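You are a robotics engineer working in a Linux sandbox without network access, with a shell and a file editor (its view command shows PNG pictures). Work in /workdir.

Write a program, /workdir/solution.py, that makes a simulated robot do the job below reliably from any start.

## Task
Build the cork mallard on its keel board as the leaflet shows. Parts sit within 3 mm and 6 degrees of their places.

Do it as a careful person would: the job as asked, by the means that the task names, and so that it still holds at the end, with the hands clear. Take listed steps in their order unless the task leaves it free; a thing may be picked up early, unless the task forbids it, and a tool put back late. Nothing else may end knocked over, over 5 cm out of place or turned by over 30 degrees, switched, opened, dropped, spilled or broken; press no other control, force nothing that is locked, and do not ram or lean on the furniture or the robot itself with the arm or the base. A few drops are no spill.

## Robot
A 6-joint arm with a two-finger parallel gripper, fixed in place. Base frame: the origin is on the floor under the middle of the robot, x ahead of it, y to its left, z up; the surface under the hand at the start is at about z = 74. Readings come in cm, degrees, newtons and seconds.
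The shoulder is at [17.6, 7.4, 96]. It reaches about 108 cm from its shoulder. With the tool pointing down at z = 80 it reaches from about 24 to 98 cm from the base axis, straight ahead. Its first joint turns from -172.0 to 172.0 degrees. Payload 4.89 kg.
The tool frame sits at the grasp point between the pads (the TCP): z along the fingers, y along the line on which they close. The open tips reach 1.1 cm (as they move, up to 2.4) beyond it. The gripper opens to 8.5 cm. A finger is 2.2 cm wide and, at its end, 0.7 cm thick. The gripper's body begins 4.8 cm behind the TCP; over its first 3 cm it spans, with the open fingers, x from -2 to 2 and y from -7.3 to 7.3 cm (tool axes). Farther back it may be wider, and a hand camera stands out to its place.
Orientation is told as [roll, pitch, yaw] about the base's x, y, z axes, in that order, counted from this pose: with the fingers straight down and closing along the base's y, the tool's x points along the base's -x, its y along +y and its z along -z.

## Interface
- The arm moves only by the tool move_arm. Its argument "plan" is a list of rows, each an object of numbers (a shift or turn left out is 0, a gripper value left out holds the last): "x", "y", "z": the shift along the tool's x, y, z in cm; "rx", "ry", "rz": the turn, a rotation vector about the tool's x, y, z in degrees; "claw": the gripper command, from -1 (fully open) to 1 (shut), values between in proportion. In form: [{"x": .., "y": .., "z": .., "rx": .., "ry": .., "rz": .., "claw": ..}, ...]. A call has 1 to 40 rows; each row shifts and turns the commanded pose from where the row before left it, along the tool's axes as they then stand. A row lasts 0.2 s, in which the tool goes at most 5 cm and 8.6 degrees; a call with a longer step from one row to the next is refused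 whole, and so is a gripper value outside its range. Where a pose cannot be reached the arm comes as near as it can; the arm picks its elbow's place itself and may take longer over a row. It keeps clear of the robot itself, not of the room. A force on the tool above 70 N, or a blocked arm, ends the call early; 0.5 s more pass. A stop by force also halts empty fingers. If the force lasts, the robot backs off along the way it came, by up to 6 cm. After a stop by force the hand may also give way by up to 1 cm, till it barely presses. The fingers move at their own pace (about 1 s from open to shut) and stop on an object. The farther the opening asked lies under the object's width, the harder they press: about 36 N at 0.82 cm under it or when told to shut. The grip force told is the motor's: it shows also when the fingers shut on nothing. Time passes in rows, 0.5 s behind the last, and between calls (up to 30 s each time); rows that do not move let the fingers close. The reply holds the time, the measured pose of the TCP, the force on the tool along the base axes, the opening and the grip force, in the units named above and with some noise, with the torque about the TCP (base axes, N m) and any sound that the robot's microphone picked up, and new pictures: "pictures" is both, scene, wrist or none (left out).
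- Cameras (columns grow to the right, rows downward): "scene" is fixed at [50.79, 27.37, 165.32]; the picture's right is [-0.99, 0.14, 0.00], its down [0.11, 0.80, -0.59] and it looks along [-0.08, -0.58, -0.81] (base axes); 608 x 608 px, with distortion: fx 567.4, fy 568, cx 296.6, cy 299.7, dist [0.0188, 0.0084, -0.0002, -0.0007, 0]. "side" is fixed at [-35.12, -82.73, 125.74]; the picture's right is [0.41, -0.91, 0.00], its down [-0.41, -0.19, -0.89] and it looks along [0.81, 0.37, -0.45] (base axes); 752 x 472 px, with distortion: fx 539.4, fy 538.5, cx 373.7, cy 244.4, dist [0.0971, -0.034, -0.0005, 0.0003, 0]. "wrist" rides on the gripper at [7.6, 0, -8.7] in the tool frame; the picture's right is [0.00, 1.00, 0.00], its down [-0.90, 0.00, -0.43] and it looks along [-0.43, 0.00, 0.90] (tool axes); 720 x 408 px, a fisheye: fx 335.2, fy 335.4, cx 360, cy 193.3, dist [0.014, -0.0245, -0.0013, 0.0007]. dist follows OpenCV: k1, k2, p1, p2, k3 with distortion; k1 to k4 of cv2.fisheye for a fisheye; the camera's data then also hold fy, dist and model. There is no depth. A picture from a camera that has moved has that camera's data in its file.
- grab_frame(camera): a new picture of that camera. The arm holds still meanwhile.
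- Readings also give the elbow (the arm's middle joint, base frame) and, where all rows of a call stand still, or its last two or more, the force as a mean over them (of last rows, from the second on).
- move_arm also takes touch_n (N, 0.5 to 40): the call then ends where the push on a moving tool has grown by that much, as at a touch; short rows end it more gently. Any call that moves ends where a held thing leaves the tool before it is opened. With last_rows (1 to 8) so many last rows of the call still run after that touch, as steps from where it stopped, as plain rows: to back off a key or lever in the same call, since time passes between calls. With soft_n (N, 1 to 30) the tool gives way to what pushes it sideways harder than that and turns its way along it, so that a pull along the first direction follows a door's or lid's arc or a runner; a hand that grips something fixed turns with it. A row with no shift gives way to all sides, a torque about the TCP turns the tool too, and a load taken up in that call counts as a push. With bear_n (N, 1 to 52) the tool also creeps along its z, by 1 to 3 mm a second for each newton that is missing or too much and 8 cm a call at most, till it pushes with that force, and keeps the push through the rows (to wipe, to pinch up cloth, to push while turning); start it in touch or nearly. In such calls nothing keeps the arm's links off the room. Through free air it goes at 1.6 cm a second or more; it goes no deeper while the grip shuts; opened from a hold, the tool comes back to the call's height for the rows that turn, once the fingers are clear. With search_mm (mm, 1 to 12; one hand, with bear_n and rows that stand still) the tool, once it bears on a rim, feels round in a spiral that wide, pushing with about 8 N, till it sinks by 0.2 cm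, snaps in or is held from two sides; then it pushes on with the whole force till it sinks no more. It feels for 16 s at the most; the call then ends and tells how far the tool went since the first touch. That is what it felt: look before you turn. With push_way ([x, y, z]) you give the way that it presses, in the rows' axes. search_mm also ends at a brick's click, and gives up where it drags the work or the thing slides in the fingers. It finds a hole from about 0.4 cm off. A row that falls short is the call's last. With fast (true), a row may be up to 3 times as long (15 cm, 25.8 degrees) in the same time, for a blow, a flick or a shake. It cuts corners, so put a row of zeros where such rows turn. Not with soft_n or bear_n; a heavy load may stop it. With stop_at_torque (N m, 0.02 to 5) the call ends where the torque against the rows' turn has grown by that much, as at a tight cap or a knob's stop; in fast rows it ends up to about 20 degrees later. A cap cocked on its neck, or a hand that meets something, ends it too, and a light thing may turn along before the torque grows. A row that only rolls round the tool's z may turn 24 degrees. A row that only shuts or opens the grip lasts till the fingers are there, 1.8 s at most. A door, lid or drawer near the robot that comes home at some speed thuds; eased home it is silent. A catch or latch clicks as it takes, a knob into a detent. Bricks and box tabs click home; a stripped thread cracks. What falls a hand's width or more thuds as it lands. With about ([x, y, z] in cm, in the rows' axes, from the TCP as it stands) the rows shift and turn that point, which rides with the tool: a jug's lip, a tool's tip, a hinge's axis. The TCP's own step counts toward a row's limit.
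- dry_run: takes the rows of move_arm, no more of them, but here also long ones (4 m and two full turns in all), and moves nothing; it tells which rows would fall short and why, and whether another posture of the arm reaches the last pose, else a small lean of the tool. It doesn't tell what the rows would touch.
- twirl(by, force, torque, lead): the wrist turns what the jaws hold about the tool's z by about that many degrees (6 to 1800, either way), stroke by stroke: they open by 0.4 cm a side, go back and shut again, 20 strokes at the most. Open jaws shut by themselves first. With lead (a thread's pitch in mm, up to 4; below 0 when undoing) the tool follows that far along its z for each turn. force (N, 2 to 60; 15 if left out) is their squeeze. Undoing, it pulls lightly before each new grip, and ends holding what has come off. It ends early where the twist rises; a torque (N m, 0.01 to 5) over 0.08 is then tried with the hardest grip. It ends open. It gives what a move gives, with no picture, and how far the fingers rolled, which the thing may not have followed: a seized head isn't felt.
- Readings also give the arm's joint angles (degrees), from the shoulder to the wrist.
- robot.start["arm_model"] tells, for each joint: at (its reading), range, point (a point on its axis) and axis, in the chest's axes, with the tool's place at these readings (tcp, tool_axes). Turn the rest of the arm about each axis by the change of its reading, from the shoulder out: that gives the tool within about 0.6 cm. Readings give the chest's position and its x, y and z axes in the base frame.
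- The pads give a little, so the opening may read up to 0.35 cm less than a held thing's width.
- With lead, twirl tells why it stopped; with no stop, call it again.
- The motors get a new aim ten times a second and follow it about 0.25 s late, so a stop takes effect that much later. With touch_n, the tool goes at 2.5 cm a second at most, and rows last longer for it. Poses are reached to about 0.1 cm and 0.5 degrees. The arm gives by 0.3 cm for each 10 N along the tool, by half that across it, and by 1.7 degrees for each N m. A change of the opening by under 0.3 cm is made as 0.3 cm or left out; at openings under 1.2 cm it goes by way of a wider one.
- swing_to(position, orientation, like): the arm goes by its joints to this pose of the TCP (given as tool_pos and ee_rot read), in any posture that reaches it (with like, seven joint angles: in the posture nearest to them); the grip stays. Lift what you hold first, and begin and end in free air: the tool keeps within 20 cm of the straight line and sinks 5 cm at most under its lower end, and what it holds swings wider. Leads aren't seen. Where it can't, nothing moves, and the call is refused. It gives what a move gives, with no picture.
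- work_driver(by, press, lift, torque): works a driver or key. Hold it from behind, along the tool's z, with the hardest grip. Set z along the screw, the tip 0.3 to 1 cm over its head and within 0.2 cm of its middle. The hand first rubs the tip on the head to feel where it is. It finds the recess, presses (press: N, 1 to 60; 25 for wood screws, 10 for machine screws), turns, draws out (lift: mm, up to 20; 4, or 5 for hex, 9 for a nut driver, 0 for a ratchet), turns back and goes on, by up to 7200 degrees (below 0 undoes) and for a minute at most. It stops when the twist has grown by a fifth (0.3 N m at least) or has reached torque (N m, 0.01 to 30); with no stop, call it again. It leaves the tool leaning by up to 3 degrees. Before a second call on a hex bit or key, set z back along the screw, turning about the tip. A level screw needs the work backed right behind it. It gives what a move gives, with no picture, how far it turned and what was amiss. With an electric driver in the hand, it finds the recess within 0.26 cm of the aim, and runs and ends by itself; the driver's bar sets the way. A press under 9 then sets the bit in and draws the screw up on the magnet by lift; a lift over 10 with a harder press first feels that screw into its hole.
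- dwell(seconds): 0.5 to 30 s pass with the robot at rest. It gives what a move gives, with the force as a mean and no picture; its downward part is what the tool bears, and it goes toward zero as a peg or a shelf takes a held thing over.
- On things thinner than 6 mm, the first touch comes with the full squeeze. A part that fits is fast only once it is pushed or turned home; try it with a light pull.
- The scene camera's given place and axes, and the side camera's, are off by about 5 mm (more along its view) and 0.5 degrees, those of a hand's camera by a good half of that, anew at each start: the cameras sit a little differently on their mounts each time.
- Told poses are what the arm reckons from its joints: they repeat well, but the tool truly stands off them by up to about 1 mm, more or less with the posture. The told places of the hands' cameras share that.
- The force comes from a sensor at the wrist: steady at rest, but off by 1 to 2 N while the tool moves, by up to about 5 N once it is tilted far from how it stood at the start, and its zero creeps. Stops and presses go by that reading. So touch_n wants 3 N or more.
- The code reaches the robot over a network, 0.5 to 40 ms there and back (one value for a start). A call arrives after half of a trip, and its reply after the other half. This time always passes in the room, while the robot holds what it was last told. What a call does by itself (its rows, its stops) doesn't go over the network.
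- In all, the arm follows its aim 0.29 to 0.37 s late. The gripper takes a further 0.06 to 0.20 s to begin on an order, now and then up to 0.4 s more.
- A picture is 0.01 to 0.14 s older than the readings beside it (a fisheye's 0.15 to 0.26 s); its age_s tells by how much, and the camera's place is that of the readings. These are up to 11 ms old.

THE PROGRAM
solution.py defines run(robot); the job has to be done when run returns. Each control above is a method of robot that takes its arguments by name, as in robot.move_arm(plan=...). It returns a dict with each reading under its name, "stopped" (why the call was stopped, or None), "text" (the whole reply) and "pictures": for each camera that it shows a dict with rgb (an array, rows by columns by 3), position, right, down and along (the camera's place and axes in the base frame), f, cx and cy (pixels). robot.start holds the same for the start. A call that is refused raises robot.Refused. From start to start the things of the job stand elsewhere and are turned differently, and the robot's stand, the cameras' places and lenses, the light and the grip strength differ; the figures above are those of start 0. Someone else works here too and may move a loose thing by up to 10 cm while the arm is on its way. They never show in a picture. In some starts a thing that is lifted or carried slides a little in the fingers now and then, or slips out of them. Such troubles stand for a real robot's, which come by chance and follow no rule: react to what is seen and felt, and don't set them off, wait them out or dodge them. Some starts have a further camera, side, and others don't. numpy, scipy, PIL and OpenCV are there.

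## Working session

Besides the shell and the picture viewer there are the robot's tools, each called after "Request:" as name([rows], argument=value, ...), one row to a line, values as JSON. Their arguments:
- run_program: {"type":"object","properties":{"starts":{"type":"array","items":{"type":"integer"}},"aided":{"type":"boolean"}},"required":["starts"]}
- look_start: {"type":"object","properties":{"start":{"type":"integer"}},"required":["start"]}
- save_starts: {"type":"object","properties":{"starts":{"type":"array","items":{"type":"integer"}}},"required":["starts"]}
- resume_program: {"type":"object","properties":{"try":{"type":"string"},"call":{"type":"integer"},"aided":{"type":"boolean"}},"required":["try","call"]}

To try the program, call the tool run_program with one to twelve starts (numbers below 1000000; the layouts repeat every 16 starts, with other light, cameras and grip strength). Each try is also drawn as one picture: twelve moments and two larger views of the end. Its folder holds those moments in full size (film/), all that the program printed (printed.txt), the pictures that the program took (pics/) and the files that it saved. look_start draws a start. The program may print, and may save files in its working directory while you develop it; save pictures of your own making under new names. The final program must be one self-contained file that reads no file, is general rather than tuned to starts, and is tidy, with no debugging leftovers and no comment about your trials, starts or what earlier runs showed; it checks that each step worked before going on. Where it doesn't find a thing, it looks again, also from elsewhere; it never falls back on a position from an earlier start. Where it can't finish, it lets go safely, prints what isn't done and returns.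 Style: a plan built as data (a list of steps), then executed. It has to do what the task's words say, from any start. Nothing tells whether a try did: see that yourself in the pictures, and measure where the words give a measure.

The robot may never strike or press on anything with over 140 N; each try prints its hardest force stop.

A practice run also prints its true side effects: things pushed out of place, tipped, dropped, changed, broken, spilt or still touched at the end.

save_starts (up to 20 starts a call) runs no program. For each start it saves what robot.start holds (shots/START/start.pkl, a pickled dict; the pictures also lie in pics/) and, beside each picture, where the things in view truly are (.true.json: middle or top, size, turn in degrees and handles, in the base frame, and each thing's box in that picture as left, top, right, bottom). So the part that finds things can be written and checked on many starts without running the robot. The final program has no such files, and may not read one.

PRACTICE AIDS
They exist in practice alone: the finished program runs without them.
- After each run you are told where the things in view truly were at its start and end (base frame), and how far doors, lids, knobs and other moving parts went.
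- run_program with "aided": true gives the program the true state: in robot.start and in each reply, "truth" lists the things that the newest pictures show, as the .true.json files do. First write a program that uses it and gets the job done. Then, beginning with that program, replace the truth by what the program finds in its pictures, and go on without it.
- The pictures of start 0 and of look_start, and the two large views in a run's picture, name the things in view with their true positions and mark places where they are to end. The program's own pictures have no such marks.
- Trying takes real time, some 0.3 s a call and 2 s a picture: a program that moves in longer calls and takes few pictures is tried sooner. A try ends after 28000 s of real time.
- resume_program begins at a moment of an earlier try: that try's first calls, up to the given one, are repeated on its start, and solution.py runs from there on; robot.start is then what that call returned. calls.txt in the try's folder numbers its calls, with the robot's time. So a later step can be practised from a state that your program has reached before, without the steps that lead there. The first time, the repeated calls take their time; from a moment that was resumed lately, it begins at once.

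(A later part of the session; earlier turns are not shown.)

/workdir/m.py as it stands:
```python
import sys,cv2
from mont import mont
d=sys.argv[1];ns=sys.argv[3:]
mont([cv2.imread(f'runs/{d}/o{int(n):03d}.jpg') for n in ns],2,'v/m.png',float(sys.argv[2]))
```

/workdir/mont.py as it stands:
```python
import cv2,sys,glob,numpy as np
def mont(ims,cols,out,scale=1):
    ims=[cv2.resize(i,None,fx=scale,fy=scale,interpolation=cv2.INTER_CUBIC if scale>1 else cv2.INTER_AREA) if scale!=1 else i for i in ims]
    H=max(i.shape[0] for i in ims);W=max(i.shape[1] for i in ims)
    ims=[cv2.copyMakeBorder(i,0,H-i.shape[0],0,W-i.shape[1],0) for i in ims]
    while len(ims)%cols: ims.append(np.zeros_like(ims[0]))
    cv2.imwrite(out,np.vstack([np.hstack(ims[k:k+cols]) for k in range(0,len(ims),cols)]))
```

```bash
cd /workdir && cat src/a_vision.py
```

```text
"""Builds the cork mallard on its keel board, part by part as the leaflet shows.

The parts are known by their shapes and colours. Each is found in the hand camera's pictures, gripped, measured
in the fingers, eased onto its pins and checked where it sits. Lengths are in cm, angles in degrees.
"""
import itertools
from dataclasses import dataclass
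from functools import cache, cached_property
from typing import NamedTuple

import cv2
import numpy as np
from scipy.spatial import ConvexHull, KDTree
from scipy.spatial.transform import Rotation

# ---------------------------------------------------------------- poses (4 x 4 matrices)

EX, EY, EZ = np.eye(3)
inverse = np.linalg.inv


def pose(at=(0, 0, 0), turn=(0, 0, 0)):
    """A pose from a position and a rotation vector; many poses from arrays of them."""
    at, turn = np.broadcast_arrays(at, turn)
    result = np.zeros(at.shape[:-1] + (4, 4))
    rotation = Rotation.from_rotvec(np.array(turn, float).reshape(-1, 3), degrees=True)
    result[..., :3, :3] = rotation.as_matrix().reshape(at.shape + (3,))
    result[..., :3, 3] = at
    result[..., 3, 3] = 1
    return result


def flat(x, y, z, yaw=0.0):
    return pose((x, y, z), (0, 0, yaw))


def spins(angles, axis=EZ):
    return pose(turn=np.outer(angles, axis))


def apply(frame, points):
    return np.asarray(points, float) @ frame[:3, :3].T + frame[:3, 3]


def apply_each(frames, points):
    return points @ np.swapaxes(frames[..., :3, :3], -1, -2) + frames[..., None, :3, 3]


def shifted(frame, by):
    result = frame.copy()
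    result[:3, 3] += by
    return result


def turn_of(frame):
    return Rotation.from_matrix(frame[:3, :3]).as_rotvec(degrees=True)


def yaw_of(frame):
    return np.degrees(np.arctan2(frame[1, 0], frame[0, 0]))


def wrap(angle):
    return (angle + 180) % 360 - 180


def unit(vectors):
    vectors = np.asarray(vectors, float)
    return vectors / np.maximum(np.linalg.norm(vectors, axis=-1, keepdims=True), 1e-12)


def norm(vector):
    return float(np.linalg.norm(vector))


def angle_between(first, last):
    return np.degrees(np.arccos(np.clip(np.sum(unit(first) * unit(last), -1), -1, 1)))


def turn_between(first, last):
    """The rotation vector of the shortest turn from one direction to the other."""
    return unit(np.cross(first, last) + 1e-9 * EX) * angle_between(first, last)


# ---------------------------------------------------------------- shapes

# How the colour changes across an edge: this mix of red, green and blue falls going outward.
LIGHT = (0.6, 0.4, 0.0)
SHADE = (-0.5, -0.5, 0.0)
WARM = (0.9, 0.0, -0.9)
ANY = (0.0, 0.0, 0.0)


class Solid:
    """A convex body; its outline, and its sharp upper edges if 'crease' is set, show in pictures."""

    def __init__(self, points, outline=None, crease=None, keep=None):
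        self.points = np.asarray(points, float)
        hull = ConvexHull(self.points)
        self.triangles = self.points[hull.simplices]
        self.planes = np.unique(hull.equations.round(5), axis=0)
        face, corner = np.nonzero(hull.neighbors > np.arange(len(hull.neighbors))[:, None])
        ends = np.stack([hull.simplices[face, (corner + k) % 3] for k in (1, 2)], 1)
        normals = np.stack([hull.equations[face, :3], hull.equations[hull.neighbors[face, corner], :3]], 1)
        normals = np.where(normals[:, :1, 2:] >= normals[:, 1:, 2:], normals, normals[:, ::-1])
        used = np.sum(normals[:, 0] * normals[:, 1], 1) < 0.99999
        if keep:
            used &= keep(self.points[ends].mean(1))
        self.ends, self.normals = ends[used], normals[used]
        self.outline, self.crease = outline, crease

    @cached_property
    def skin(self):
        """Points spread over the surface."""
        first, second, third = np.swapaxes(self.triangles, 0, 1)
        areas = np.linalg.norm(np.cross(second - first, third - first), axis=1) / 2
        chance = np.random.default_rng(0)
        count = int(min(6 * areas.sum(), 3000))
        chosen = self.triangles[chance.choice(len(areas), count, p=areas / areas.sum())]
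        return np.concatenate([self.points, np.sum(chosen * chance.dirichlet((1, 1, 1), count)[..., None], 1)])

    def heights(self, points):
        """How far each point is above each face."""
        return points @ self.planes[:, :3].T + self.planes[:, 3]

    def holds(self, points, margin=0.0):
        return self.heights(points).max(1) < margin

    def crossing(self, eye, points):
        """At what shares of the way from the eye to each point the line of sight enters and leaves this body."""
        height = self.heights(eye) + 0.01
        rate = (points - eye) @ self.planes[:, :3].T
        share = -height / np.where(np.abs(rate) < 1e-9, 1e-9, rate)
        return np.where(rate < 0, share, 0).max(1), np.minimum(np.where(rate >= 0, share, 1).min(1), 1)

    def covers(self, eye, points):
        """Which of the points lie behind this body, seen from the eye."""
        return np.less(*self.crossing(eye, points))


class Rim:
    """The mouth of a hole (or a marking) on a flat face, listed anticlockwise about the face's normal."""

    def __init__(self, points, outline=LIGHT, crease=LIGHT, face=EZ, closed=True):
        self.points = np.asarray(points, float)
        index = np.arange(len(self.points) - (not closed))
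        self.ends = np.stack([index, (index + 1) % len(self.points)], 1)
        walls = unit(np.cross(face, self.points[self.ends[:, 1]] - self.points[self.ends[:, 0]]))
        self.normals = np.stack([np.broadcast_to(face, walls.shape), walls], 1)
        self.outline, self.crease = outline, crease


class Shape:
    """Solids and rims; 'hollow' is a solid that is cut out of the others."""

    def __init__(self, *pieces, hollow=None):
        self.pieces, self.hollow = pieces, hollow
        self.solids = [piece for piece in pieces if isinstance(piece, Solid)]
        points = np.concatenate([solid.points for solid in self.solids])
        self.low, self.high = points.min(0), points.max(0)
        self.middle = (self.low + self.high) / 2
        self.radius = norm(self.high - self.middle)
        ways = np.random.default_rng(0).normal(size=(3, 150)) / (self.high - self.low)[:, None]
        self.corners = points[np.unique((points @ ways).argmax(0))]

    @cached_property
    def skin(self):
        points = np.concatenate([solid.skin for solid in self.solids])
        return points[~self.hollow.holds(points)] if self.hollow else points

    @cached_property
    def facets(self):
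        """A hundred or so points spread evenly over the surface, and the normals there."""
        found = []
        for solid in self.solids:
            points = solid.skin[len(solid.points):]
            for other in {*self.solids, self.hollow} - {solid, None}:
                points = points[~other.holds(points, 0.02)]
            found.append(np.hstack([points, solid.planes[solid.heights(points).argmax(1), :3]]))
        left, chosen = np.concatenate(found), [0]
        gaps = np.full(len(left), np.inf)
        while len(chosen) < 120:
            gaps = np.minimum(gaps, np.linalg.norm((left - left[chosen[-1]]) * (1, 1, 1, *[self.radius / 20] * 3), axis=1))
            chosen.append(gaps.argmax())
        return left[chosen, :3], left[chosen, 3:]

    def covers(self, eye, points):
        """Which of the points lie behind this shape, seen from the eye."""
        enter, leave = np.moveaxis([solid.crossing(eye, points) for solid in self.solids], 1, 0)
        if self.hollow:
            first, last = self.hollow.crossing(eye, points)
            return ((enter < leave) & ((enter < first) | (leave > last))).any(0)
        return (enter < leave).any(0)

    def edges(self, eye, spacing):
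        """Points on the edges that show from the eye: place, direction, way out and tone, three numbers each."""
        found = [np.zeros((0, 12))]
        for piece in self.pieces:
            first, last = piece.points[piece.ends[:, 0]], piece.points[piece.ends[:, 1]]
            sight = unit(eye - (first + last) / 2)
            facing = np.sum(piece.normals * sight[:, None], 2)
            shows = facing > 0
            outline = shows[:, 0] & ~shows[:, 1] if isinstance(piece, Rim) else shows[:, 0] != shows[:, 1]
            sharp = np.sum(piece.normals[:, 0] * piece.normals[:, 1], 1) < 0.6
            crease = shows.all(1) & sharp & (facing[:, 1] > 0.03)
            for chosen, tone in ((outline, piece.outline), (crease, piece.crease)):
                index = np.nonzero(chosen)[0]
                if tone is None or not len(index):
                    continue
                run = last[index] - first[index]
                length = np.linalg.norm(np.cross(run, sight[index]), axis=1) / spacing
                total = np.cumsum(length)
                marks = np.arange(0.5, total[-1])
                which = np.searchsorted(total, marks)
                share = 1 - (total[which] - marks) / length[which]
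                index, run = index[which], run[which]
                place = first[index] + share[:, None] * run
                upper, lower = piece.normals[index, 0], piece.normals[index, 1]
                across = unit(np.cross(run, sight[index]))
                out = upper + lower if chosen is outline else lower - upper
                across *= np.sign(np.sum(across * out, 1))[:, None]
                seen = np.ones(len(place), bool)
                for solid in self.solids:
                    if solid is not piece and not (isinstance(piece, Rim) and solid is self.solids[0]):
                        seen &= ~solid.covers(eye, place + 0.06 * across)
                found.append(np.column_stack([place, unit(run), across, np.tile(tone, (len(place), 1))])[seen])
        return np.concatenate(found)


def at_height(outline, z):
    return np.column_stack([outline, np.full(len(outline), z)])


def stack(*layers):
    return np.concatenate([at_height(outline, z) for outline, z in layers])


def circle(radius, x=0.0, count=32):
    angle = np.arange(count) * 2 * np.pi / count
    return np.column_stack([x + radius * np.cos(angle), radius * np.sin(angle)])


def oblong(half_x, half_y, x=0.0, corner=0.0):
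    if not corner:
        return np.array([(half_x, -half_y), (half_x, half_y), (-half_x, half_y), (-half_x, -half_y)]) + (x, 0)
    half = np.array([(half_x - corner, -half_y), (half_x, corner - half_y),
                     (half_x, half_y - corner), (half_x - corner, half_y)])
    return np.concatenate([half, -half]) + (x, 0)


def egg(x, half_length, half_width, count=64):
    angle = (np.arange(count) + 0.5) * 2 * np.pi / count
    along, across = (np.sign(wave) * np.abs(wave) ** (1 / 1.2) for wave in (np.cos(angle), np.sin(angle)))
    return np.column_stack([x + half_length * along, half_width * across * (1 + 0.12 * along)])


def ball(middle, radius, count=5):
    lift = (np.arange(count) + 0.5) * np.pi / count
    return np.asarray(middle) + radius * stack(*[(circle(np.sin(a), count=2 * count), np.cos(a)) for a in lift])


def lattice(xs, ys, zs):
    return np.array(list(itertools.product(xs, ys, zs)), float)


def block(low, high):
    return lattice(*zip(low, high))


# ---------------------------------------------------------------- the hand

FULL_OPENING = 8.5
HAND_CAMERA = (7.6, 0.0, -8.7)
DOWN = pose(turn=(0, 180, 0))


def hand_at(x, y, z, heading):
    """The tool pointing down; its camera looks along the heading."""
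    return flat(x, y, z, heading) @ DOWN


def tip_reach(opening):
    """How far the fingertips stand beyond the TCP; they swing on 5.7 cm links."""
    return 5.7 * np.sqrt(1 - (opening / 11.4 - 0.104) ** 2) - 3.27


def backed_off(tool, distance):
    return tool @ pose((0, 0, -distance))


def behind_tips(tips, opening):
    """The tool's pose when its fingertips stand at 'tips'."""
    return backed_off(tips, tip_reach(opening))


def hand_blocks(opening):
    """The fingers and the palm as boxes (low and high corners) in the tool frame."""
    tip, half = tip_reach(opening), opening / 2
    blocks = [((-2.0, -7.3, -8.0), (2.0, 7.3, -4.8))]
    for side in (-1, 1):
        for depth, inner, outer, top, bottom in ((1.1, half, half + 0.8, tip - 3.9, tip),
                                                 (0.8, half, half + 1.5, tip - 3.9, tip - 1.9),
                                                 (1.9, half + 0.2, half + 3.2, -4.8, tip - 3.7)):
            near, far = sorted((side * inner, side * outer))
            blocks.append(((-depth, near, top), (depth, far, bottom)))
    return np.array(blocks)


# The gripper's body, its camera and its plug, with some room to spare.
HAND_REAR = np.array([((-4.8, -4.8, -22.0), (4.8, 4.8, -8.0)), ((0.0, -3.0, -13.0), (10.8, 3.0, -7.4)),
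                      ((-6.8, -3.0, -14.0), (0.0, 3.0, -7.5))])


# ---------------------------------------------------------------- pictures

# Colours as logarithms: brightness, red over blue, green over both; counted from those of the blue table top.
TABLE_COLOUR = (4.67, -0.31, 0.05)
PALETTE = {"table": [(0, 0, 0), (-0.6, 0, 0)], "grey": [(0.05, 0.32, -0.05)], "white": [(0.75, 0.42, -0.02)],
           "pale": [(0.62, 0.74, 0.02)], "tan": [(0.22, 1.0, 0.065)], "brown": [(-0.42, 0.88, 0.005)],
           "wood": [(-0.4, 1.45, 0.2), (-1.1, 1.9, 0.38), (-0.85, 1.55, 0)], "black": [(-1.6, 0.3, 0)],
           "blue": [(-0.27, -0.52, -0.23)], "green": [(-0.72, -0.2, 0.7), (-1.4, -0.45, 0.9)],
           "yellow": [(0.2, 1.5, 0.36), (0.1, 1.9, 0.53), (-0.2, 2.45, 0.8)]}
# How far a colour, in other light, passes for another.
PASSES_FOR = {"tan": {"pale": 0.6, "wood": 0.5, "brown": 0.2}, "pale": {"white": 0.7, "tan": 0.5},
              "brown": {"wood": 0.6, "black": 0.4}, "white": {"pale": 0.4, "grey": 0.3}, "yellow": {"wood": 0.2}}
UNSEEN = len(PALETTE)


def likeness(colour):
    """For each label of a picture, how well it goes with the colour."""
    return np.array([1.0 if label == colour else PASSES_FOR.get(colour, {}).get(label, 0.0)
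                     for label in [*PALETTE, None]])


class View:
    """One picture with its lens and the told place of its camera."""

    def __init__(self, picture, tool=None, opening=None):
        self.rgb = cv2.GaussianBlur(np.asarray(picture["rgb"], np.float32), (0, 0), 0.6)
        self.focal = np.array([picture["f"], picture.get("fy", picture["f"])], float)
        self.centre = np.array([picture["cx"], picture["cy"]], float)
        self.dist = np.append(np.asarray(picture.get("dist", ()), float), np.zeros(5))[:5]
        self.fisheye = picture.get("model") == "fisheye"
        self.told = pose(picture["position"])
        axes = np.column_stack([picture["right"], picture["down"], picture["along"]])
        self.told[:3, :3] = Rotation.from_matrix(axes).as_matrix()
        self.tool = tool
        self.hand = [] if tool is None else [Solid(block(low - 0.12, high + 0.12)) for low, high in hand_blocks(opening)]

    def camera(self, mount):
        """The camera's pose; 'mount' corrects how the hand camera sits on the gripper."""
        return self.told if self.tool is None else self.told @ pose(mount[:3], mount[3:])

    def pixels(self, points):
        """Where points, given in the camera's frame, show."""
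        k = self.dist
        if self.fisheye:
            radius = np.maximum(np.hypot(points[..., :1], points[..., 1:2]), 1e-9)
            angle = np.minimum(np.arctan2(radius, points[..., 2:]), 1.4)
            bent = angle * np.polyval([k[3], k[2], k[1], k[0], 1], angle ** 2)
            return points[..., :2] * (bent / radius) * self.focal + self.centre
        depth = np.maximum(points[..., 2], 1e-3)
        x, y = (np.clip(points[..., axis] / depth, -1.2, 1.2) for axis in (0, 1))
        square = x * x + y * y
        gain = np.polyval([k[4], k[1], k[0], 1], square)
        return np.stack([x * gain + 2 * k[2] * x * y + k[3] * (square + 2 * x * x),
                         y * gain + 2 * k[3] * x * y + k[2] * (square + 2 * y * y)], -1) * self.focal + self.centre

    def index(self, points):
        """The rows and columns at which points, given in the camera's frame, show."""
        pixels = self.pixels(points) + 0.5
        return tuple(np.clip(pixels[..., 1 - axis].astype(int), 0, self.rgb.shape[axis] - 1) for axis in (0, 1))

    def region(self, points):
        """The pixels within the outline of these points, given in the camera's frame."""
        picture = np.zeros(self.rgb.shape[:2], np.uint8)
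        return cv2.fillConvexPoly(picture, cv2.convexHull(self.pixels(points).round().astype(np.int32)), 1) > 0

    def inside(self, pixels):
        height, width = self.rgb.shape[:2]
        within = ((pixels > 2) & (pixels < (width - 3, height - 3))).all(-1)
        if self.fisheye:
            within &= np.linalg.norm(pixels - self.centre, axis=-1) < width / 2 - 10
        return within

    @cached_property
    def labels(self):
        """For each pixel the nearest colour of the palette."""
        logs = np.log(self.rgb + 8) @ np.array([(1 / 3, 1, -0.5), (1 / 3, 0, 1), (1 / 3, -1, -0.5)], np.float32)
        samples, table = logs[::4, ::4].reshape(-1, 3), np.array(TABLE_COLOUR)
        for share in (1.0, 0.6, 0.4):
            near = (np.abs(samples - table) < share * np.array([0.9, 0.3, 0.15])).all(1)
            if near.mean() > 0.01:
                table = np.median(samples[near], 0)
        scale = np.array([0.35, 0.12, 0.1])
        numbers = np.array([number for number, shades in enumerate(PALETTE.values()) for _ in shades])
        shades = np.concatenate(list(PALETTE.values())) / scale
        labels = numbers[((logs - table) / scale @ shades.T - np.sum(shades ** 2, 1) / 2).argmax(-1)]
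        rows, columns = np.indices(labels.shape)
        return np.where(self.inside(np.stack([columns, rows], -1)), labels, UNSEEN).astype(np.uint8)

    def colours(self, pixels):
        grid = pixels.astype(np.float32)
        return cv2.remap(self.rgb, grid[..., 0], grid[..., 1], cv2.INTER_LINEAR, borderMode=cv2.BORDER_REPLICATE)

    def find_edges(self, pixels, outward, tones, reach):
        """Along each outward direction, the distance (pixels) to the likeliest edge, and its contrast."""
        steps = np.arange(-np.ceil(2 * reach) - 3, np.ceil(2 * reach) + 4) / 2
        sideways = outward[:, ::-1] * (1, -1)
        line = pixels[:, None] + steps[None, :, None] * outward[:, None]
        profile = sum(self.colours(line + shift * sideways[:, None]) for shift in (-1.0, 0.0, 1.0)) / 3
        fall = profile[:, :-4] + profile[:, 1:-3] - profile[:, 3:-1] - profile[:, 4:]
        contrast = np.where(tones.any(1)[:, None], np.sum(fall * tones[:, None], 2),
                            0.6 * np.linalg.norm(fall, axis=2)) / 2
        before, middle, after = contrast[:, :-2], contrast[:, 1:-1], contrast[:, 2:]
        steps = steps[3:-3]
        merit = np.sqrt(np.maximum(middle, 0)) * np.exp(-0.7 * (steps / reach) ** 2)
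        merit *= (middle >= before) & (middle > after)
        rows, best = np.arange(len(pixels)), merit.argmax(1)
        before, middle, after = before[rows, best], middle[rows, best], after[rows, best]
        fine = 0.25 * (before - after) / np.minimum(before - 2 * middle + after, -1e-6)
        return steps[best] + np.clip(fine, -0.25, 0.25), np.where(merit[rows, best] > 0, middle, 0)


class Match(NamedTuple):
    """Points of a shape's edges, the pixels where the picture has these edges, and how plain they are there."""
    view: View
    points: np.ndarray
    pixels: np.ndarray
    outward: np.ndarray
    offset: np.ndarray
    weight: np.ndarray


def match_edges(view, mount, shape, place, reach, screens):
    """Pair the edges of the shape at 'place' with those in the picture; None if too little shows."""
    camera = view.camera(mount)
    to_camera = inverse(camera) @ place
    eye = inverse(to_camera)[:3, 3]
    edges = shape.edges(eye, 3 * norm(eye - shape.middle) / view.focal[0])
    pixels = view.pixels(apply(to_camera, edges[:, :3]))
    seen = view.inside(pixels)
    for body, where in [(solid, view.tool) for solid in view.hand] + [(thing.kind.shape, thing.place) for thing in screens]:
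        back = inverse(where) @ place
        seen[seen] = ~body.covers(apply(back, eye), apply(back, edges[seen, :3]))
    if seen.sum() < 8:
        return None
    edges, pixels = edges[seen], pixels[seen]
    along, across = (view.pixels(apply(to_camera, edges[:, :3] + 0.01 * edges[:, k:k + 3])) - pixels for k in (3, 6))
    outward = unit(along[:, ::-1] * (1, -1))
    outward *= np.sign(np.sum(outward * across, 1))[:, None]
    offset, contrast = view.find_edges(pixels, outward, edges[:, 9:], reach)
    return Match(view, edges[:, :3], pixels + offset[:, None] * outward, outward, offset,
                 np.clip((contrast - 2) / 10, 0, 1))


def settle(misses, weight, values, spread, scale):
    """Robust Gauss-Newton steps; 'spread' is how far each value is expected to lie from zero."""
    free = np.nonzero(spread > 0)[0]
    values = np.array(values, float)
    miss = misses(values)
    slopes = np.column_stack([(misses(values + 0.01 * np.eye(len(values))[k]) - miss) / 0.01 for k in free])
    prior = 1 / spread[free] ** 2
    for _ in range(3):
        trust = weight / (1 + (miss / scale) ** 2) ** 2 / max(1.0, scale) ** 2
        stiffness = slopes.T @ (trust[:, None] * slopes) + np.diag(prior)
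        step = -np.linalg.solve(stiffness, slopes.T @ (trust * miss) + prior * values[free])
        values[free] += step
        miss = miss + slopes @ step
    return values


class Fit(NamedTuple):
    place: np.ndarray
    score: float
    mount: np.ndarray


def fit_shape(shape, place, views, mount, spread, pivot=None, screens=(), reaches=(8, 5, 3, 2, 2), mount_spread=0.0):
    """Move the shape from 'place' till its edges lie on those in the views.

    'spread' tells how freely it shifts and turns in the axes of 'pivot' (its own, if left out), and 'reaches'
    how many pixels away edges are sought in each round. The score is the share of its edges that were found.
    """
    pivot = place if pivot is None else pivot
    own = inverse(pivot) @ place
    spread = np.concatenate([spread, np.full(6, mount_spread)])
    values = np.zeros(12)

    def state(trial):
        return pivot @ pose(trial[:3], trial[3:6]) @ own, mount + trial[6:]

    def match_all(reach):
        now, mounted = state(values)
        return [match for view in views if (match := match_edges(view, mounted, shape, now, reach, screens))]

    def misses(trial):
        now, mounted = state(trial)
        return np.concatenate([
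            np.sum((match.view.pixels(apply(inverse(match.view.camera(mounted)) @ now, match.points)) - match.pixels)
                   * match.outward, 1) for match in matches])

    for reach in reaches:
        matches = match_all(reach)
        if matches:
            weight = np.concatenate([match.weight for match in matches])
            values = settle(misses, weight, values, spread, max(0.7, reach / 2.5))
    found = [np.minimum(2 * match.weight, 1) * np.exp(-0.5 * match.offset ** 2) for match in match_all(3)]
    now, mounted = state(values)
    return Fit(now, float(np.concatenate(found + [np.zeros(4)]).mean()), mounted)
```

```bash
cd /workdir && grep -n "OK\|in its place\|== \|HUNT\|DROP" runs/012_start10/printed.txt | tail -40; ls runs/012_start10 | head -30; ls runs/012_start10/film
```

```text
323:notched cork ring: in its place
324:== tail board cpu 80
335:DROP tail board row 16/18 at [ 68.04 -36.57  88.92] keel-frame [-11.09  -0.    10.8 ]
339:== tail board cpu 81
350:    HUNT11 tail board 2.4s low-0.4 ['q0.84 [ 77.84 -24.21  74.79] yaw60 tilt131', 'q0.70 [ 79.13 -24.97  76.11] yaw60 tilt49'] o98
354:    HUNT12 tail board 3.4s low-0.2 ['q0.86 [ 77.79 -24.25  74.94] yaw60 tilt131', 'q0.55 [ 77.94 -23.97  74.94] yaw-119 tilt131'] o101
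370:== tail board cpu 92
381:    HUNT13 tail board 2.9s low-0.1 ['q0.85 [ 85.49 -28.24  75.36] yaw-14 tilt3', 'q0.63 [ 85.5  -28.18  73.44] yaw-13 tilt175'] o108
406:tail board: in its place
407:== cork back cpu 98
418:DROP cork back row 19/21 at [ 60.06 -44.56  91.17] keel-frame [ 0.2   0.   13.05]
422:== cork back cpu 99
432:    HUNT14 cork back 2.6s low-0.1 ['q0.18 [ 72.79 -65.88  78.05] yaw-150 tilt144', 'q0.11 [ 81.04 -61.18  77.16] yaw23 tilt120'] o124
433:cork back: in its place
434:== neck collar cpu 104
445:DROP neck collar row 11/20 at [ 52.48 -40.8   89.89] keel-frame [ 2.9  -8.02 11.77]
449:== neck collar cpu 104
458:    HUNT15 neck collar 2.4s low1.2 ['q0.28 [ 77.91 -57.6   76.56] yaw-7 tilt34', 'q0.27 [ 77.89 -57.88  76.37] yaw69 tilt38'] o132
466:    HUNT16 neck collar 2.6s low-0.1 ['q0.79 [ 39.71 -32.89  74.28] yaw178 tilt1', 'q0.77 [ 39.72 -32.89  74.28] yaw-12 tilt1'] o137
491:neck collar: in its place
492:== mallard head cpu 113
503:DROP mallard head row 16/21 at [ 55.25 -52.48  92.4 ] keel-frame [ 9.2   2.2  14.28]
507:== mallard head cpu 113
515:    HUNT17 mallard head 2.9s low-0.2 ['q0.84 [ 69.03 -61.14  75.63] yaw-44 tilt89', 'q0.56 [ 68.71 -60.72  76.34] yaw119 tilt104'] o153
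519:    HUNT18 mallard head 3.6s low-0.1 ['q0.77 [ 68.91 -61.13  75.81] yaw-44 tilt87', 'q0.51 [ 68.79 -61.04  76.15] yaw-46 tilt87'] o156
535:== mallard head cpu 124
543:    HUNT19 mallard head 3.2s low-0.1 ['q0.82 [ 54.91 -64.91  76.81] yaw-33 tilt0', 'q0.58 [ 55.15 -65.19  76.81] yaw147 tilt10'] o163
567:mallard head: in its place
568:== bill cpu 130
579:DROP bill row 20/22 at [ 49.27 -55.31  91.45] keel-frame [15.43 -0.03 13.33]
583:== bill cpu 131
590:    HUNT20 bill 2.4s low-0.0 ['q0.84 [ 49.06 -54.65  74.79] yaw51 tilt2', 'q0.64 [ 49.08 -54.65  74.72] yaw50 tilt177'] o179
612:== bill cpu 144
645:== bill cpu 147
677:== bill cpu 149
708:== bill cpu 152
740:== bill cpu 154
771:== bill cpu 156
803:== bill cpu 159
835:== bill cpu 161
calls.txt
film
film.png
free01.pkl
free02.pkl
free03.pkl
free04.pkl
free05.pkl
free06.pkl
free07.pkl
free08.pkl
free09.pkl
free10.pkl
free11.pkl
free12.pkl
free13.pkl
free14.pkl
free15.pkl
free16.pkl
free17.pkl
free18.pkl
free19.pkl
free20.pkl
o001.jpg
o002.jpg
o003.jpg
o004.jpg
o005.jpg
o006.jpg
o007.jpg
00_0s.png
01_46s.png
02_92s.png
03_156s.png
04_228s.png
05_369s.png
06_514s.png
07_754s.png
08_887s.png
09_1111s.png
10_1302s.png
11_1525s.png
```

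```bash
cd /workdir && sed -n 535,645p runs/012_start10/printed.txt | cut -c1-210
```

```text
== mallard head cpu 124
      m 14 t886 [54.99, -64.99, 93.04] [0.1, 0.2, -120.2] d[-0.01  0.01  0.12] [ 0.1 -0.2 -0.2] F[-0.67  0.12 -0.32] w6.55   
      m  2 t887 [54.99, -64.99, 93.04] [0.1, 0.2, -120.2] d[-0.01  0.01  0.12] [ 0.1 -0.2 -0.2] F[-0.49  0.24 -0.38] w8.51   
      m 12 t891 [55.0, -64.99, 93.04] [0.0, 0.2, 150.1] d[0.   0.01 0.12] [-0.1 -0.2  0.1] F[-0.4  0.  -0.2] w8.51   
      m 23 t898 [55.02, -64.99, 93.02] [0.2, 0.2, -30.3] d[0.02 0.01 0.1 ] [ 0.3  0.1 -0.3] F[-0.3  0.  -0.8] w8.51   
      stock bill views=3 0.3s ['q0.63 [ 60.83 -29.06  74.77] yaw146 tilt0', 'q0.03 [ 14.68 -49.22  74.77] yaw124 tilt0', 'q0.02 [ 11.45 -49.03  74.77] yaw105 tilt0'] 
    refine mallard head q0.00 colour0.00 mid[ 0.11 -0.02  0.  ] [0.11 0.   0.  ] [ 0.   0.  -1.8] o161
    refine mallard head q0.00 colour0.00 mid[-0.03 -0.17 -0.14] [ 0.04 -0.   -0.15] [ 2.6 -1.2 -2.6] o162
    HUNT19 mallard head 3.2s low-0.1 ['q0.82 [ 54.91 -64.91  76.81] yaw-33 tilt0', 'q0.58 [ 55.15 -65.19  76.81] yaw147 tilt10'] o163
    fitting_grasp 0.0s cost0.03 lean0 [ 55.18 -65.08  78.69] grip [ 1.   -0.    4.86] [  0.   0. 180.]
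      m 24 t908 [55.21, -65.0, 84.72] [0.1, -0.1, 146.9] d[0.03 0.05 0.03] [ 0.2  0.1 -0.2] F[-0.5  0.4 -0.2] w8.51   
    search mallard head views=1 0.1s ['q0.74 [ 54.93 -64.92  76.9 ] yaw-33 tilt0'] [166]
    refine mallard head q0.74 colour0.90 mid[  9.54  10.76 -11.16] [ 10.37  10.09 -11.16] [  0.    0.  102.3] o167
    fitting_grasp 0.0s cost0.00 lean0 [ 55.2  -65.09  78.78] grip [ 1.   -0.    4.86] [  0.  -0. 180.]
      m  2 t911 [55.21, -65.0, 84.72] [0.1, -0.1, 147.0] d[0.03 0.05 0.03] [ 0.2  0.1 -0.1] F[-0.46  0.25 -0.06] w5.51   
      m  2 t912 [55.3, -65.07, 82.8] [0.1, -0.1, 147.0] d[0.1  0.02 0.02] [-0.   0.1 -0.3] F[-0.1  0.6 -0.7] w5.51   
      m  9 t915 [55.3, -65.07, 78.79] [0.1, -0.1, 147.0] d[0.1  0.02 0.01] [-0.   0.1 -0.3] F[-0.2  0.1 -0.2] w5.51 {'touch_n': 6}  
      m  2 t916 [55.3, -65.08, 78.82] [0.1, -0.1, 147.2] d[0.1  0.01 0.04] [-0.   0.1 -0.1] F[-0.29  0.62  0.04] w3.85   
    gauge s0.68/0.71 change [ 0.01 -0.02 -0.  ] [ 0. -0.  0.] bias [ 0.04  0.   -0.03] [-0.  -0.7 -0. ] o168
      m 42 t928 [53.91, -50.79, 92.9] [0.0, 0.0, 44.6] d[0.09 0.08 0.03] [-0.1  0.  -0.4] F[-0.5  0.3 -0.4] w3.85   
    measu s0.71/0.71 change [0.05 0.03 0.03] [ 0.  -0.   0.1] seat [-0.07 -0.02  2.89] [ 0.1 -0.1 -0.4] o169
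      m  4 t930 [53.9, -50.8, 92.12] [0.0, 0.0, 44.6] d[0.08 0.07 0.05] [-0.1  0.  -0.4] F[-0.4  0.3 -0.6] w3.85 {'touch_n': 6}  
      m  9 t933 [53.88, -50.85, 91.03] [0.0, 0.0, 44.6] d[0.06 0.02 0.02] [-0.1  0.  -0.4] F[-0.3 -0.1 -1. ] w3.85 {'touch_n': 5}  
    measu s0.70/0.70 change [-0.    0.02 -0.01] [0.  0.3 0. ] seat [0.01 0.01 1.03] [ 0.1 -0.4 -0.4] o170
      m  4 t935 [53.87, -50.83, 90.39] [0.0, 0.0, 44.6] d[0.05 0.04 0.06] [-0.1  0.  -0.4] F[-0.5  0.2 -0.6] w3.85 {'touch_n': 6}  
      m 10 t937 [53.88, -50.85, 90.04] [0.0, 0.0, 44.6] d[0.06 0.02 0.6 ] [-0.1  0.  -0.4] F[0.1 0.2 0.2] w3.85 {'touch_n': 4} stopped in row 7: the force on the tool changed by as much a 
    measu s0.75/0.75 change [ 0.04 -0.02 -0.06] [0.1 1.2 0.1] seat [0.15 0.03 0.07] [ 0.2 -1.6 -0.5] o171
      m  2 t940 [53.88, -50.85, 90.05] [0.0, 0.0, 45.1] d[0.06 0.02 0.01] [-0.1 -0.   0.1] F[-0.08  0.34 -0.06] w4.85   
      m  5 t941 [53.87, -50.83, 95.98] [0.0, 0.0, 45.1] d[ 0.05  0.05 -0.06] [-0.1 -0.   0.1] F[-0.9  0.2 -0.5] w4.85   
      m  2 t943 [53.87, -50.83, 95.98] [0.0, 0.0, 45.1] d[ 0.05  0.05 -0.06] [-0.1 -0.   0.1] F[-0.77  0.33 -0.62] w8.51   
    refine mallard head q0.73 colour0.90 mid[-0.02  0.    0.  ] [-0.02  0.    0.  ] [ 0.   0.  -0.3] o172
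    refine mallard head q0.78 colour0.90 mid[-0.09  0.   -0.14] [-0.11  0.01 -0.13] [ 0.1  0.5 -0.4] o173
mallard head: in its place
== bill cpu 130
    fitting_grasp 0.0s cost0.00 lean0 [ 60.51 -28.84  76.51] grip [ 1.6  -0.    2.71] [  0.  -0. 180.]
      m 15 t948 [60.62, -28.84, 82.42] [-0.2, -0.1, -33.8] d[ 0.11  0.   -0.09] [-0.2  0.  -0. ] F[-0.4  0.2 -0.2] w8.51   
    search bill views=1 0.1s ['q0.79 [ 60.83 -29.32  74.77] yaw146 tilt0'] [174]
    refine bill q0.79 colour0.80 mid[-23.71 -10.32 -13.85] [-22.74  -9.12 -13.85] [  0.    0.  -78.6] o175
    fitting_grasp 0.0s cost0.00 lean0 [ 60.51 -29.1   76.51] grip [1.6  0.   2.71] [  0.  -0. 180.]
      m  2 t951 [60.61, -28.84, 82.43] [-0.2, -0.1, -33.8] d[ 0.1   0.   -0.08] [-0.2  0.  -0. ] F[-0.36  0.32  0.01] w3.66   
      m  2 t952 [60.62, -29.05, 80.45] [-0.2, -0.1, -33.8] d[ 0.11  0.05 -0.06] [-0.2  0.   0. ] F[-0.6  0.6  0. ] w3.66   
      m  9 t955 [60.6, -29.05, 76.46] [-0.2, -0.1, -33.8] d[ 0.09  0.05 -0.05] [-0.2  0.   0. ] F[-0.6  0.6  0.2] w3.66 {'touch_n': 6}  
      m  2 t956 [60.6, -29.05, 76.47] [-0.2, -0.1, -33.8] d[ 0.09  0.05 -0.04] [-0.2  0.   0. ] F[-0.63  0.63  0.35] w2.07   
    gauge s0.73/0.76 change [-0.05  0.06 -0.  ] [0.  0.  0.4] bias [-0.   -0.    0.03] [-0.   0.6 -0. ] o176
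DROP bill row 20/22 at [ 49.27 -55.31  91.45] keel-frame [15.43 -0.03 13.33]
      m  2 t964 [49.02, -55.45, 90.35] [-0.2, 0.1, 45.4] d[-0.01  0.    0.01] [-0. -0. -0.] F[-0.06 -0.13 -0.08] w3.03   
      m  2 t966 [49.02, -55.45, 90.35] [-0.2, 0.1, 45.4] d[-0.01  0.    0.01] [-0. -0. -0.] F[-0.06 -0.13 -0.08] w0.0   
bill: it slipped from the fingers
== bill cpu 131
      m  7 t968 [49.35, -55.26, 92.89] [-0.3, -0.2, 59.6] d[ 0.04 -0.05 -0.03] [ 0.  -0.4 -0.4] F[-0.3 -0.1  0.2] w0.0   
      m  2 t970 [49.35, -55.26, 92.9] [-0.3, -0.2, 59.6] d[ 0.04 -0.05 -0.02] [ 0.  -0.4 -0.4] F[-0.32  0.    0.15] w8.51   
      m 24 t977 [49.38, -55.25, 92.87] [0.1, -0.2, -89.9] d[ 0.07 -0.04 -0.05] [-0.2 -0.1  0.1] F[ 0.1 -0.1 -0.5] w8.51   
      m 12 t982 [49.39, -55.25, 92.87] [0.2, 0.1, 180.0] d[ 0.08 -0.04 -0.05] [-0.2 -0.1 -0. ] F[-0.3  0.  -0.1] w8.51   
    refine bill q0.00 colour0.03 mid[0.04 0.01 0.  ] [0.04 0.01 0.  ] [0.  0.  0.2] o177
    refine bill q0.00 colour0.04 mid[ 0.07  0.   -0.03] [ 0.07  0.02 -0.02] [ 0.1  0.2 -0.8] o178
    HUNT20 bill 2.4s low-0.0 ['q0.84 [ 49.06 -54.65  74.79] yaw51 tilt2', 'q0.64 [ 49.08 -54.65  74.72] yaw50 tilt177'] o179
    fitting_grasp 1.1s cost5.76 lean16 [ 48.59 -55.14  76.71] grip [ 0.53 -0.01  2.89] [ -0. -16.   0.]
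      m 44 t997 [47.47, -56.32, 82.43] [-1.9, -15.7, 51.0] d[ 0.04 -0.05 -0.06] [ 0.1 -0.1 -0.3] F[ 0.1  0.4 -0.8] w8.51   
    search bill views=1 0.1s ['q0.74 [ 49.09 -54.64  74.77] yaw50 tilt0'] [182]
    refine bill q0.74 colour0.69 mid[  2.45  -0.6  -13.85] [  4.88  -0.48 -13.85] [  -0.    -0.  -174.4] o183
    fitting_grasp 1.2s cost5.17 lean16 [ 48.69 -55.13  76.66] grip [ 0.58 -0.    2.86] [ -0. -16.  -0.]
      m  2 t1002 [47.47, -56.32, 82.44] [-1.9, -15.7, 51.0] d[ 0.04 -0.05 -0.05] [ 0.1 -0.1 -0.3] F[ 0.1   0.43 -0.52] w3.77   
      m  2 t1003 [47.99, -56.07, 80.42] [0.0, -16.1, 50.4] d[ 0.01 -0.09 -0.09] [ 0.1 -0.1  0. ] F[-0.4 -0.4 -0.7] w3.77   
      m  9 t1005 [48.79, -55.15, 76.61] [0.0, -16.1, 50.4] d[ 0.1  -0.02 -0.05] [ 0.1 -0.1  0. ] F[-0.4 -0.1 -0.4] w3.77 {'touch_n': 6}  
      m  2 t1006 [48.79, -55.15, 76.62] [0.0, -16.1, 50.4] d[ 0.1  -0.02 -0.04] [ 0.1 -0.1  0. ] F[-0.36 -0.02 -0.29] w2.07   
    gauge s0.75/0.84 change [-0.07 -0.09  0.02] [ 0.2 -0.   0.6] bias [ 0.    0.   -0.04] [ 0.  -0.8 -0. ] o184
      m 39 t1022 [49.77, -54.87, 90.39] [-0.1, -15.9, -134.7] d[ 0.03 -0.03 -0.08] [ 0.2 -0.1 -0.1] F[-0.6  0.2  0.6] w2.07   
    measu s0.61/0.61 change [-0.   -0.03  0.05] [-0.1  2.  -0.4] seat [ 2.77  0.01 -0.06] [-0.1  2.2  0.2] o185
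      m  4 t1025 [50.26, -54.31, 90.42] [-0.1, -15.9, -134.7] d[-0.05 -0.03 -0.05] [ 0.2 -0.1 -0.1] F[-0.1 -0.3 -0.2] w2.07 {'touch_n': 6}  
      m  2 t1026 [50.46, -54.25, 90.51] [0.2, -18.0, -135.3] d[ 0.07  0.   -0.03] [ 0.1 -0.3 -0.4] F[-0.5 -0.2 -0.1] w2.07 {'touch_n': 6}  
      m  2 t1027 [50.31, -54.32, 90.48] [-0.3, -18.2, -134.7] d[ 0.04 -0.03 -0.04] [ 0.3 -0.1 -0.2] F[-0.2 -0.1  0.3] w2.07 {'touch_n': 6}  
      m  9 t1029 [51.11, -53.48, 90.46] [-0.3, -18.2, -134.7] d[ 0.02 -0.01 -0.06] [ 0.3 -0.1 -0.2] F[-0.8 -0.3  0.1] w2.07 {'touch_n': 5}  
    measu s0.81/0.81 change [-0.02  0.   -0.01] [-0.   1.1 -0. ] seat [ 0.94 -0.04  0.01] [-0.2  1.   0.2] o186
      m  4 t1032 [51.53, -53.1, 90.46] [-0.3, -18.2, -134.7] d[ 0.   -0.06 -0.06] [ 0.3 -0.1 -0.2] F[-0.9 -0.6 -0.3] w2.07 {'touch_n': 6}  
      m 10 t1034 [52.17, -52.47, 90.47] [-0.3, -18.2, -134.7] d[ 0.01 -0.06 -0.05] [ 0.3 -0.1 -0.2] F[-0.6 -0.3 -0.1] w2.07 {'touch_n': 4}  
      m  8 t1037 [49.8, -54.77, 90.48] [-0.3, -18.2, -134.7] d[-0.01 -0.03 -0.04] [ 0.3 -0.1 -0.2] F[-0.5  0.2 -0.3] w2.07   
bill: its seat isn't felt
== bill cpu 144
    landing 1.1s cost1.91 lean19 [ 40.41 -55.33  76.66] 
      m 10 t1041 [40.4, -55.29, 80.57] [0.1, -19.0, -120.1] d[-0.01  0.04 -0.09] [ 0.1 -0.2 -0.3] F[-0.5  0.1  0.1] w2.07   
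      m  4 t1043 [40.41, -55.31, 77.57] [0.1, -19.0, -120.1] d[-0.    0.02 -0.09] [ 0.1 -0.2 -0.3] F[-0.4 -0.1  0.2] w2.07 {'touch_n': 6}  
      m  5 t1044 [40.39, -55.34, 76.62] [0.1, -19.1, -120.1] d[-0.02 -0.01 -0.04] [ 0.  -0.2 -0.3] F[-0.2 -0.4  1.9] w2.07 {'touch_n': 4}  
      m  2 t1046 [40.4, -55.34, 76.62] [0.1, -19.1, -120.1] d[-0.01 -0.01 -0.04] [ 0.  -0.2 -0.3] F[-0.27 -0.28  0.68] w3.07   
      m  5 t1047 [41.34, -53.57, 82.24] [0.1, -19.2, -120.1] d[-0.06  0.04 -0.08] [-0.1 -0.1 -0.3] F[-0.6  0.7 -0.1] w3.07   
      m 18 t1052 [60.2, -44.48, 96.28] [0.2, 0.2, -120.2] d[-0.   -0.06 -0.01] [ 0.1 -0.3 -0.2] F[-0.45 -0.1  -0.27] w3.07   
      m  2 t1054 [60.2, -44.48, 96.29] [0.2, 0.2, -120.1] d[-0.   -0.06 -0.  ] [ 0.1 -0.3 -0.1] F[-0.97  0.18 -0.47] w8.51   
      m 12 t1058 [60.21, -44.48, 96.29] [0.1, 0.2, 149.9] d[ 0.01 -0.06 -0.  ] [-0.2 -0.1 -0.1] F[-0.9 -0.1 -0.1] w8.51   
      m 23 t1064 [60.23, -44.46, 96.29] [0.3, 0.2, -30.3] d[ 0.03 -0.04 -0.  ] [ 0.4  0.  -0.3] F[-0.5  0.   0.1] w8.51   
    refine cork back q0.65 colour0.70 mid[0.01 0.01 0.  ] [0.01 0.01 0.  ] [ 0.   0.  -0.2] o187
    fitting_grasp 0.0s cost0.02 lean0 [ 39.78 -56.34  76.52] grip [1.6  0.   2.71] [  0.  -0. 180.]
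      m 17 t1070 [39.68, -56.29, 82.4] [-0.1, -0.1, 59.6] d[-0.08  0.06 -0.12] [ 0.   0.1 -0.1] F[-0.2  0.   0.2] w8.51   
    search bill views=1 0.1s ['q0.82 [ 40.09 -55.89  74.77] yaw-120 tilt0'] [188]
    refine bill q0.82 colour0.86 mid[  9.72  -6.06 -13.85] [  9.77  -6.38 -13.85] [ 0.   0.  15.3] o189
    fitting_grasp 0.0s cost0.00 lean0 [ 39.9  -56.22  76.51] grip [ 1.6  -0.    2.71] [  0.  -0. 180.]
      m  2 t1073 [39.68, -56.29, 82.42] [-0.1, -0.1, 59.5] d[-0.08  0.06 -0.1 ] [ 0.   0.1 -0.2] F[-0.26  0.17  0.09] w3.74   
      m  2 t1074 [39.86, -56.16, 80.44] [-0.2, -0.1, 60.0] d[-0.04  0.06 -0.07] [-0.  -0.2 -0.1] F[-0.8  0.1 -0.3] w3.74   
      m  9 t1076 [39.86, -56.13, 76.42] [-0.2, -0.1, 60.0] d[-0.04  0.09 -0.09] [-0.  -0.2 -0.1] F[-0.3  0.1  0. ] w3.74 {'touch_n': 6}  
      m  2 t1078 [39.86, -56.13, 76.43] [-0.2, -0.1, 60.0] d[-0.04  0.09 -0.08] [-0.  -0.2 -0.1] F[-0.26  0.05  0.03] w2.07   
    gauge s0.74/0.76 change [-0.05  0.06 -0.  ] [0.  0.  0.5] bias [0.01 0.   0.04] [-0.   0.5  0. ] o190
      m 11 t1082 [48.93, -55.56, 90.21] [-0.1, -0.4, 44.9] d[-0.07  0.01 -0.07] [ 0.3 -0.1 -0.3] F[-0.25  0.05 -0.07] w2.07   
    measu s0.62/0.62 change [-0.01  0.03 -0.02] [-0.   0.3  0.2] seat [ 2.83 -0.07 -0.05] [-0.1 -0.  -0.5] o191
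      m  4 t1085 [49.52, -55.02, 90.18] [-0.1, -0.4, 44.9] d[-0.06 -0.03 -0.1 ] [ 0.3 -0.1 -0.3] F[-0.4 -0.5  0. ] w2.07 {'touch_n': 6}  
      m  2 t1086 [49.51, -55.01, 90.32] [-0.5, -0.5, 45.4] d[-0.11  0.01 -0.04] [ 0.2 -0.4 -0.2] F[-0.6 -0.2 -0.2] w2.07 {'touch_n': 6}  
      m  2 t1087 [49.6, -55.07, 90.3] [0.0, -0.4, 45.4] d[-0.06 -0.    0.01] [ 0.3 -0.2 -0.2] F[-0.9 -0.6 -0.5] w2.07 {'touch_n': 6}  
      m  8 t1089 [50.38, -54.33, 90.22] [-0.1, -0.4, 45.4] d[-0.02 -0.   -0.07] [ 0.2 -0.2 -0.2] F[-0.6 -1.1  0. ] w2.07 {'touch_n': 5}  
    measu s0.54/0.59 change [ 0.02 -0.01  0.01] [ 0.   0.5 -0.1] seat [ 0.95  0.06 -0.07] [-0.1 -0.5  0.1] o192
      m  3 t1092 [50.78, -53.9, 90.21] [-0.1, -0.4, 45.4] d[-0.05  0.01 -0.08] [ 0.2 -0.2 -0.2] F[-1.   0.  -0.5] w2.07 {'touch_n': 6}  
      m 10 t1094 [51.3, -53.3, 90.24] [-0.1, -0.4, 45.4] d[-0.13  0.01 -0.05] [ 0.2 -0.2 -0.2] F[-0.8 -0.2 -0.2] w2.07 {'touch_n': 4}  
      m  8 t1096 [49.01, -55.53, 90.23] [-0.1, -0.4, 45.4] d[-0.12  0.06 -0.06] [ 0.2 -0.2 -0.2] F[-0.3 -0.2 -0.2] w2.07   
bill: its seat isn't felt
== bill cpu 147
```

```bash
cd /workdir && python m.py 012_start10 0.5 173 175 176 177 178 179 184 186
```

```text
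(no output)
```

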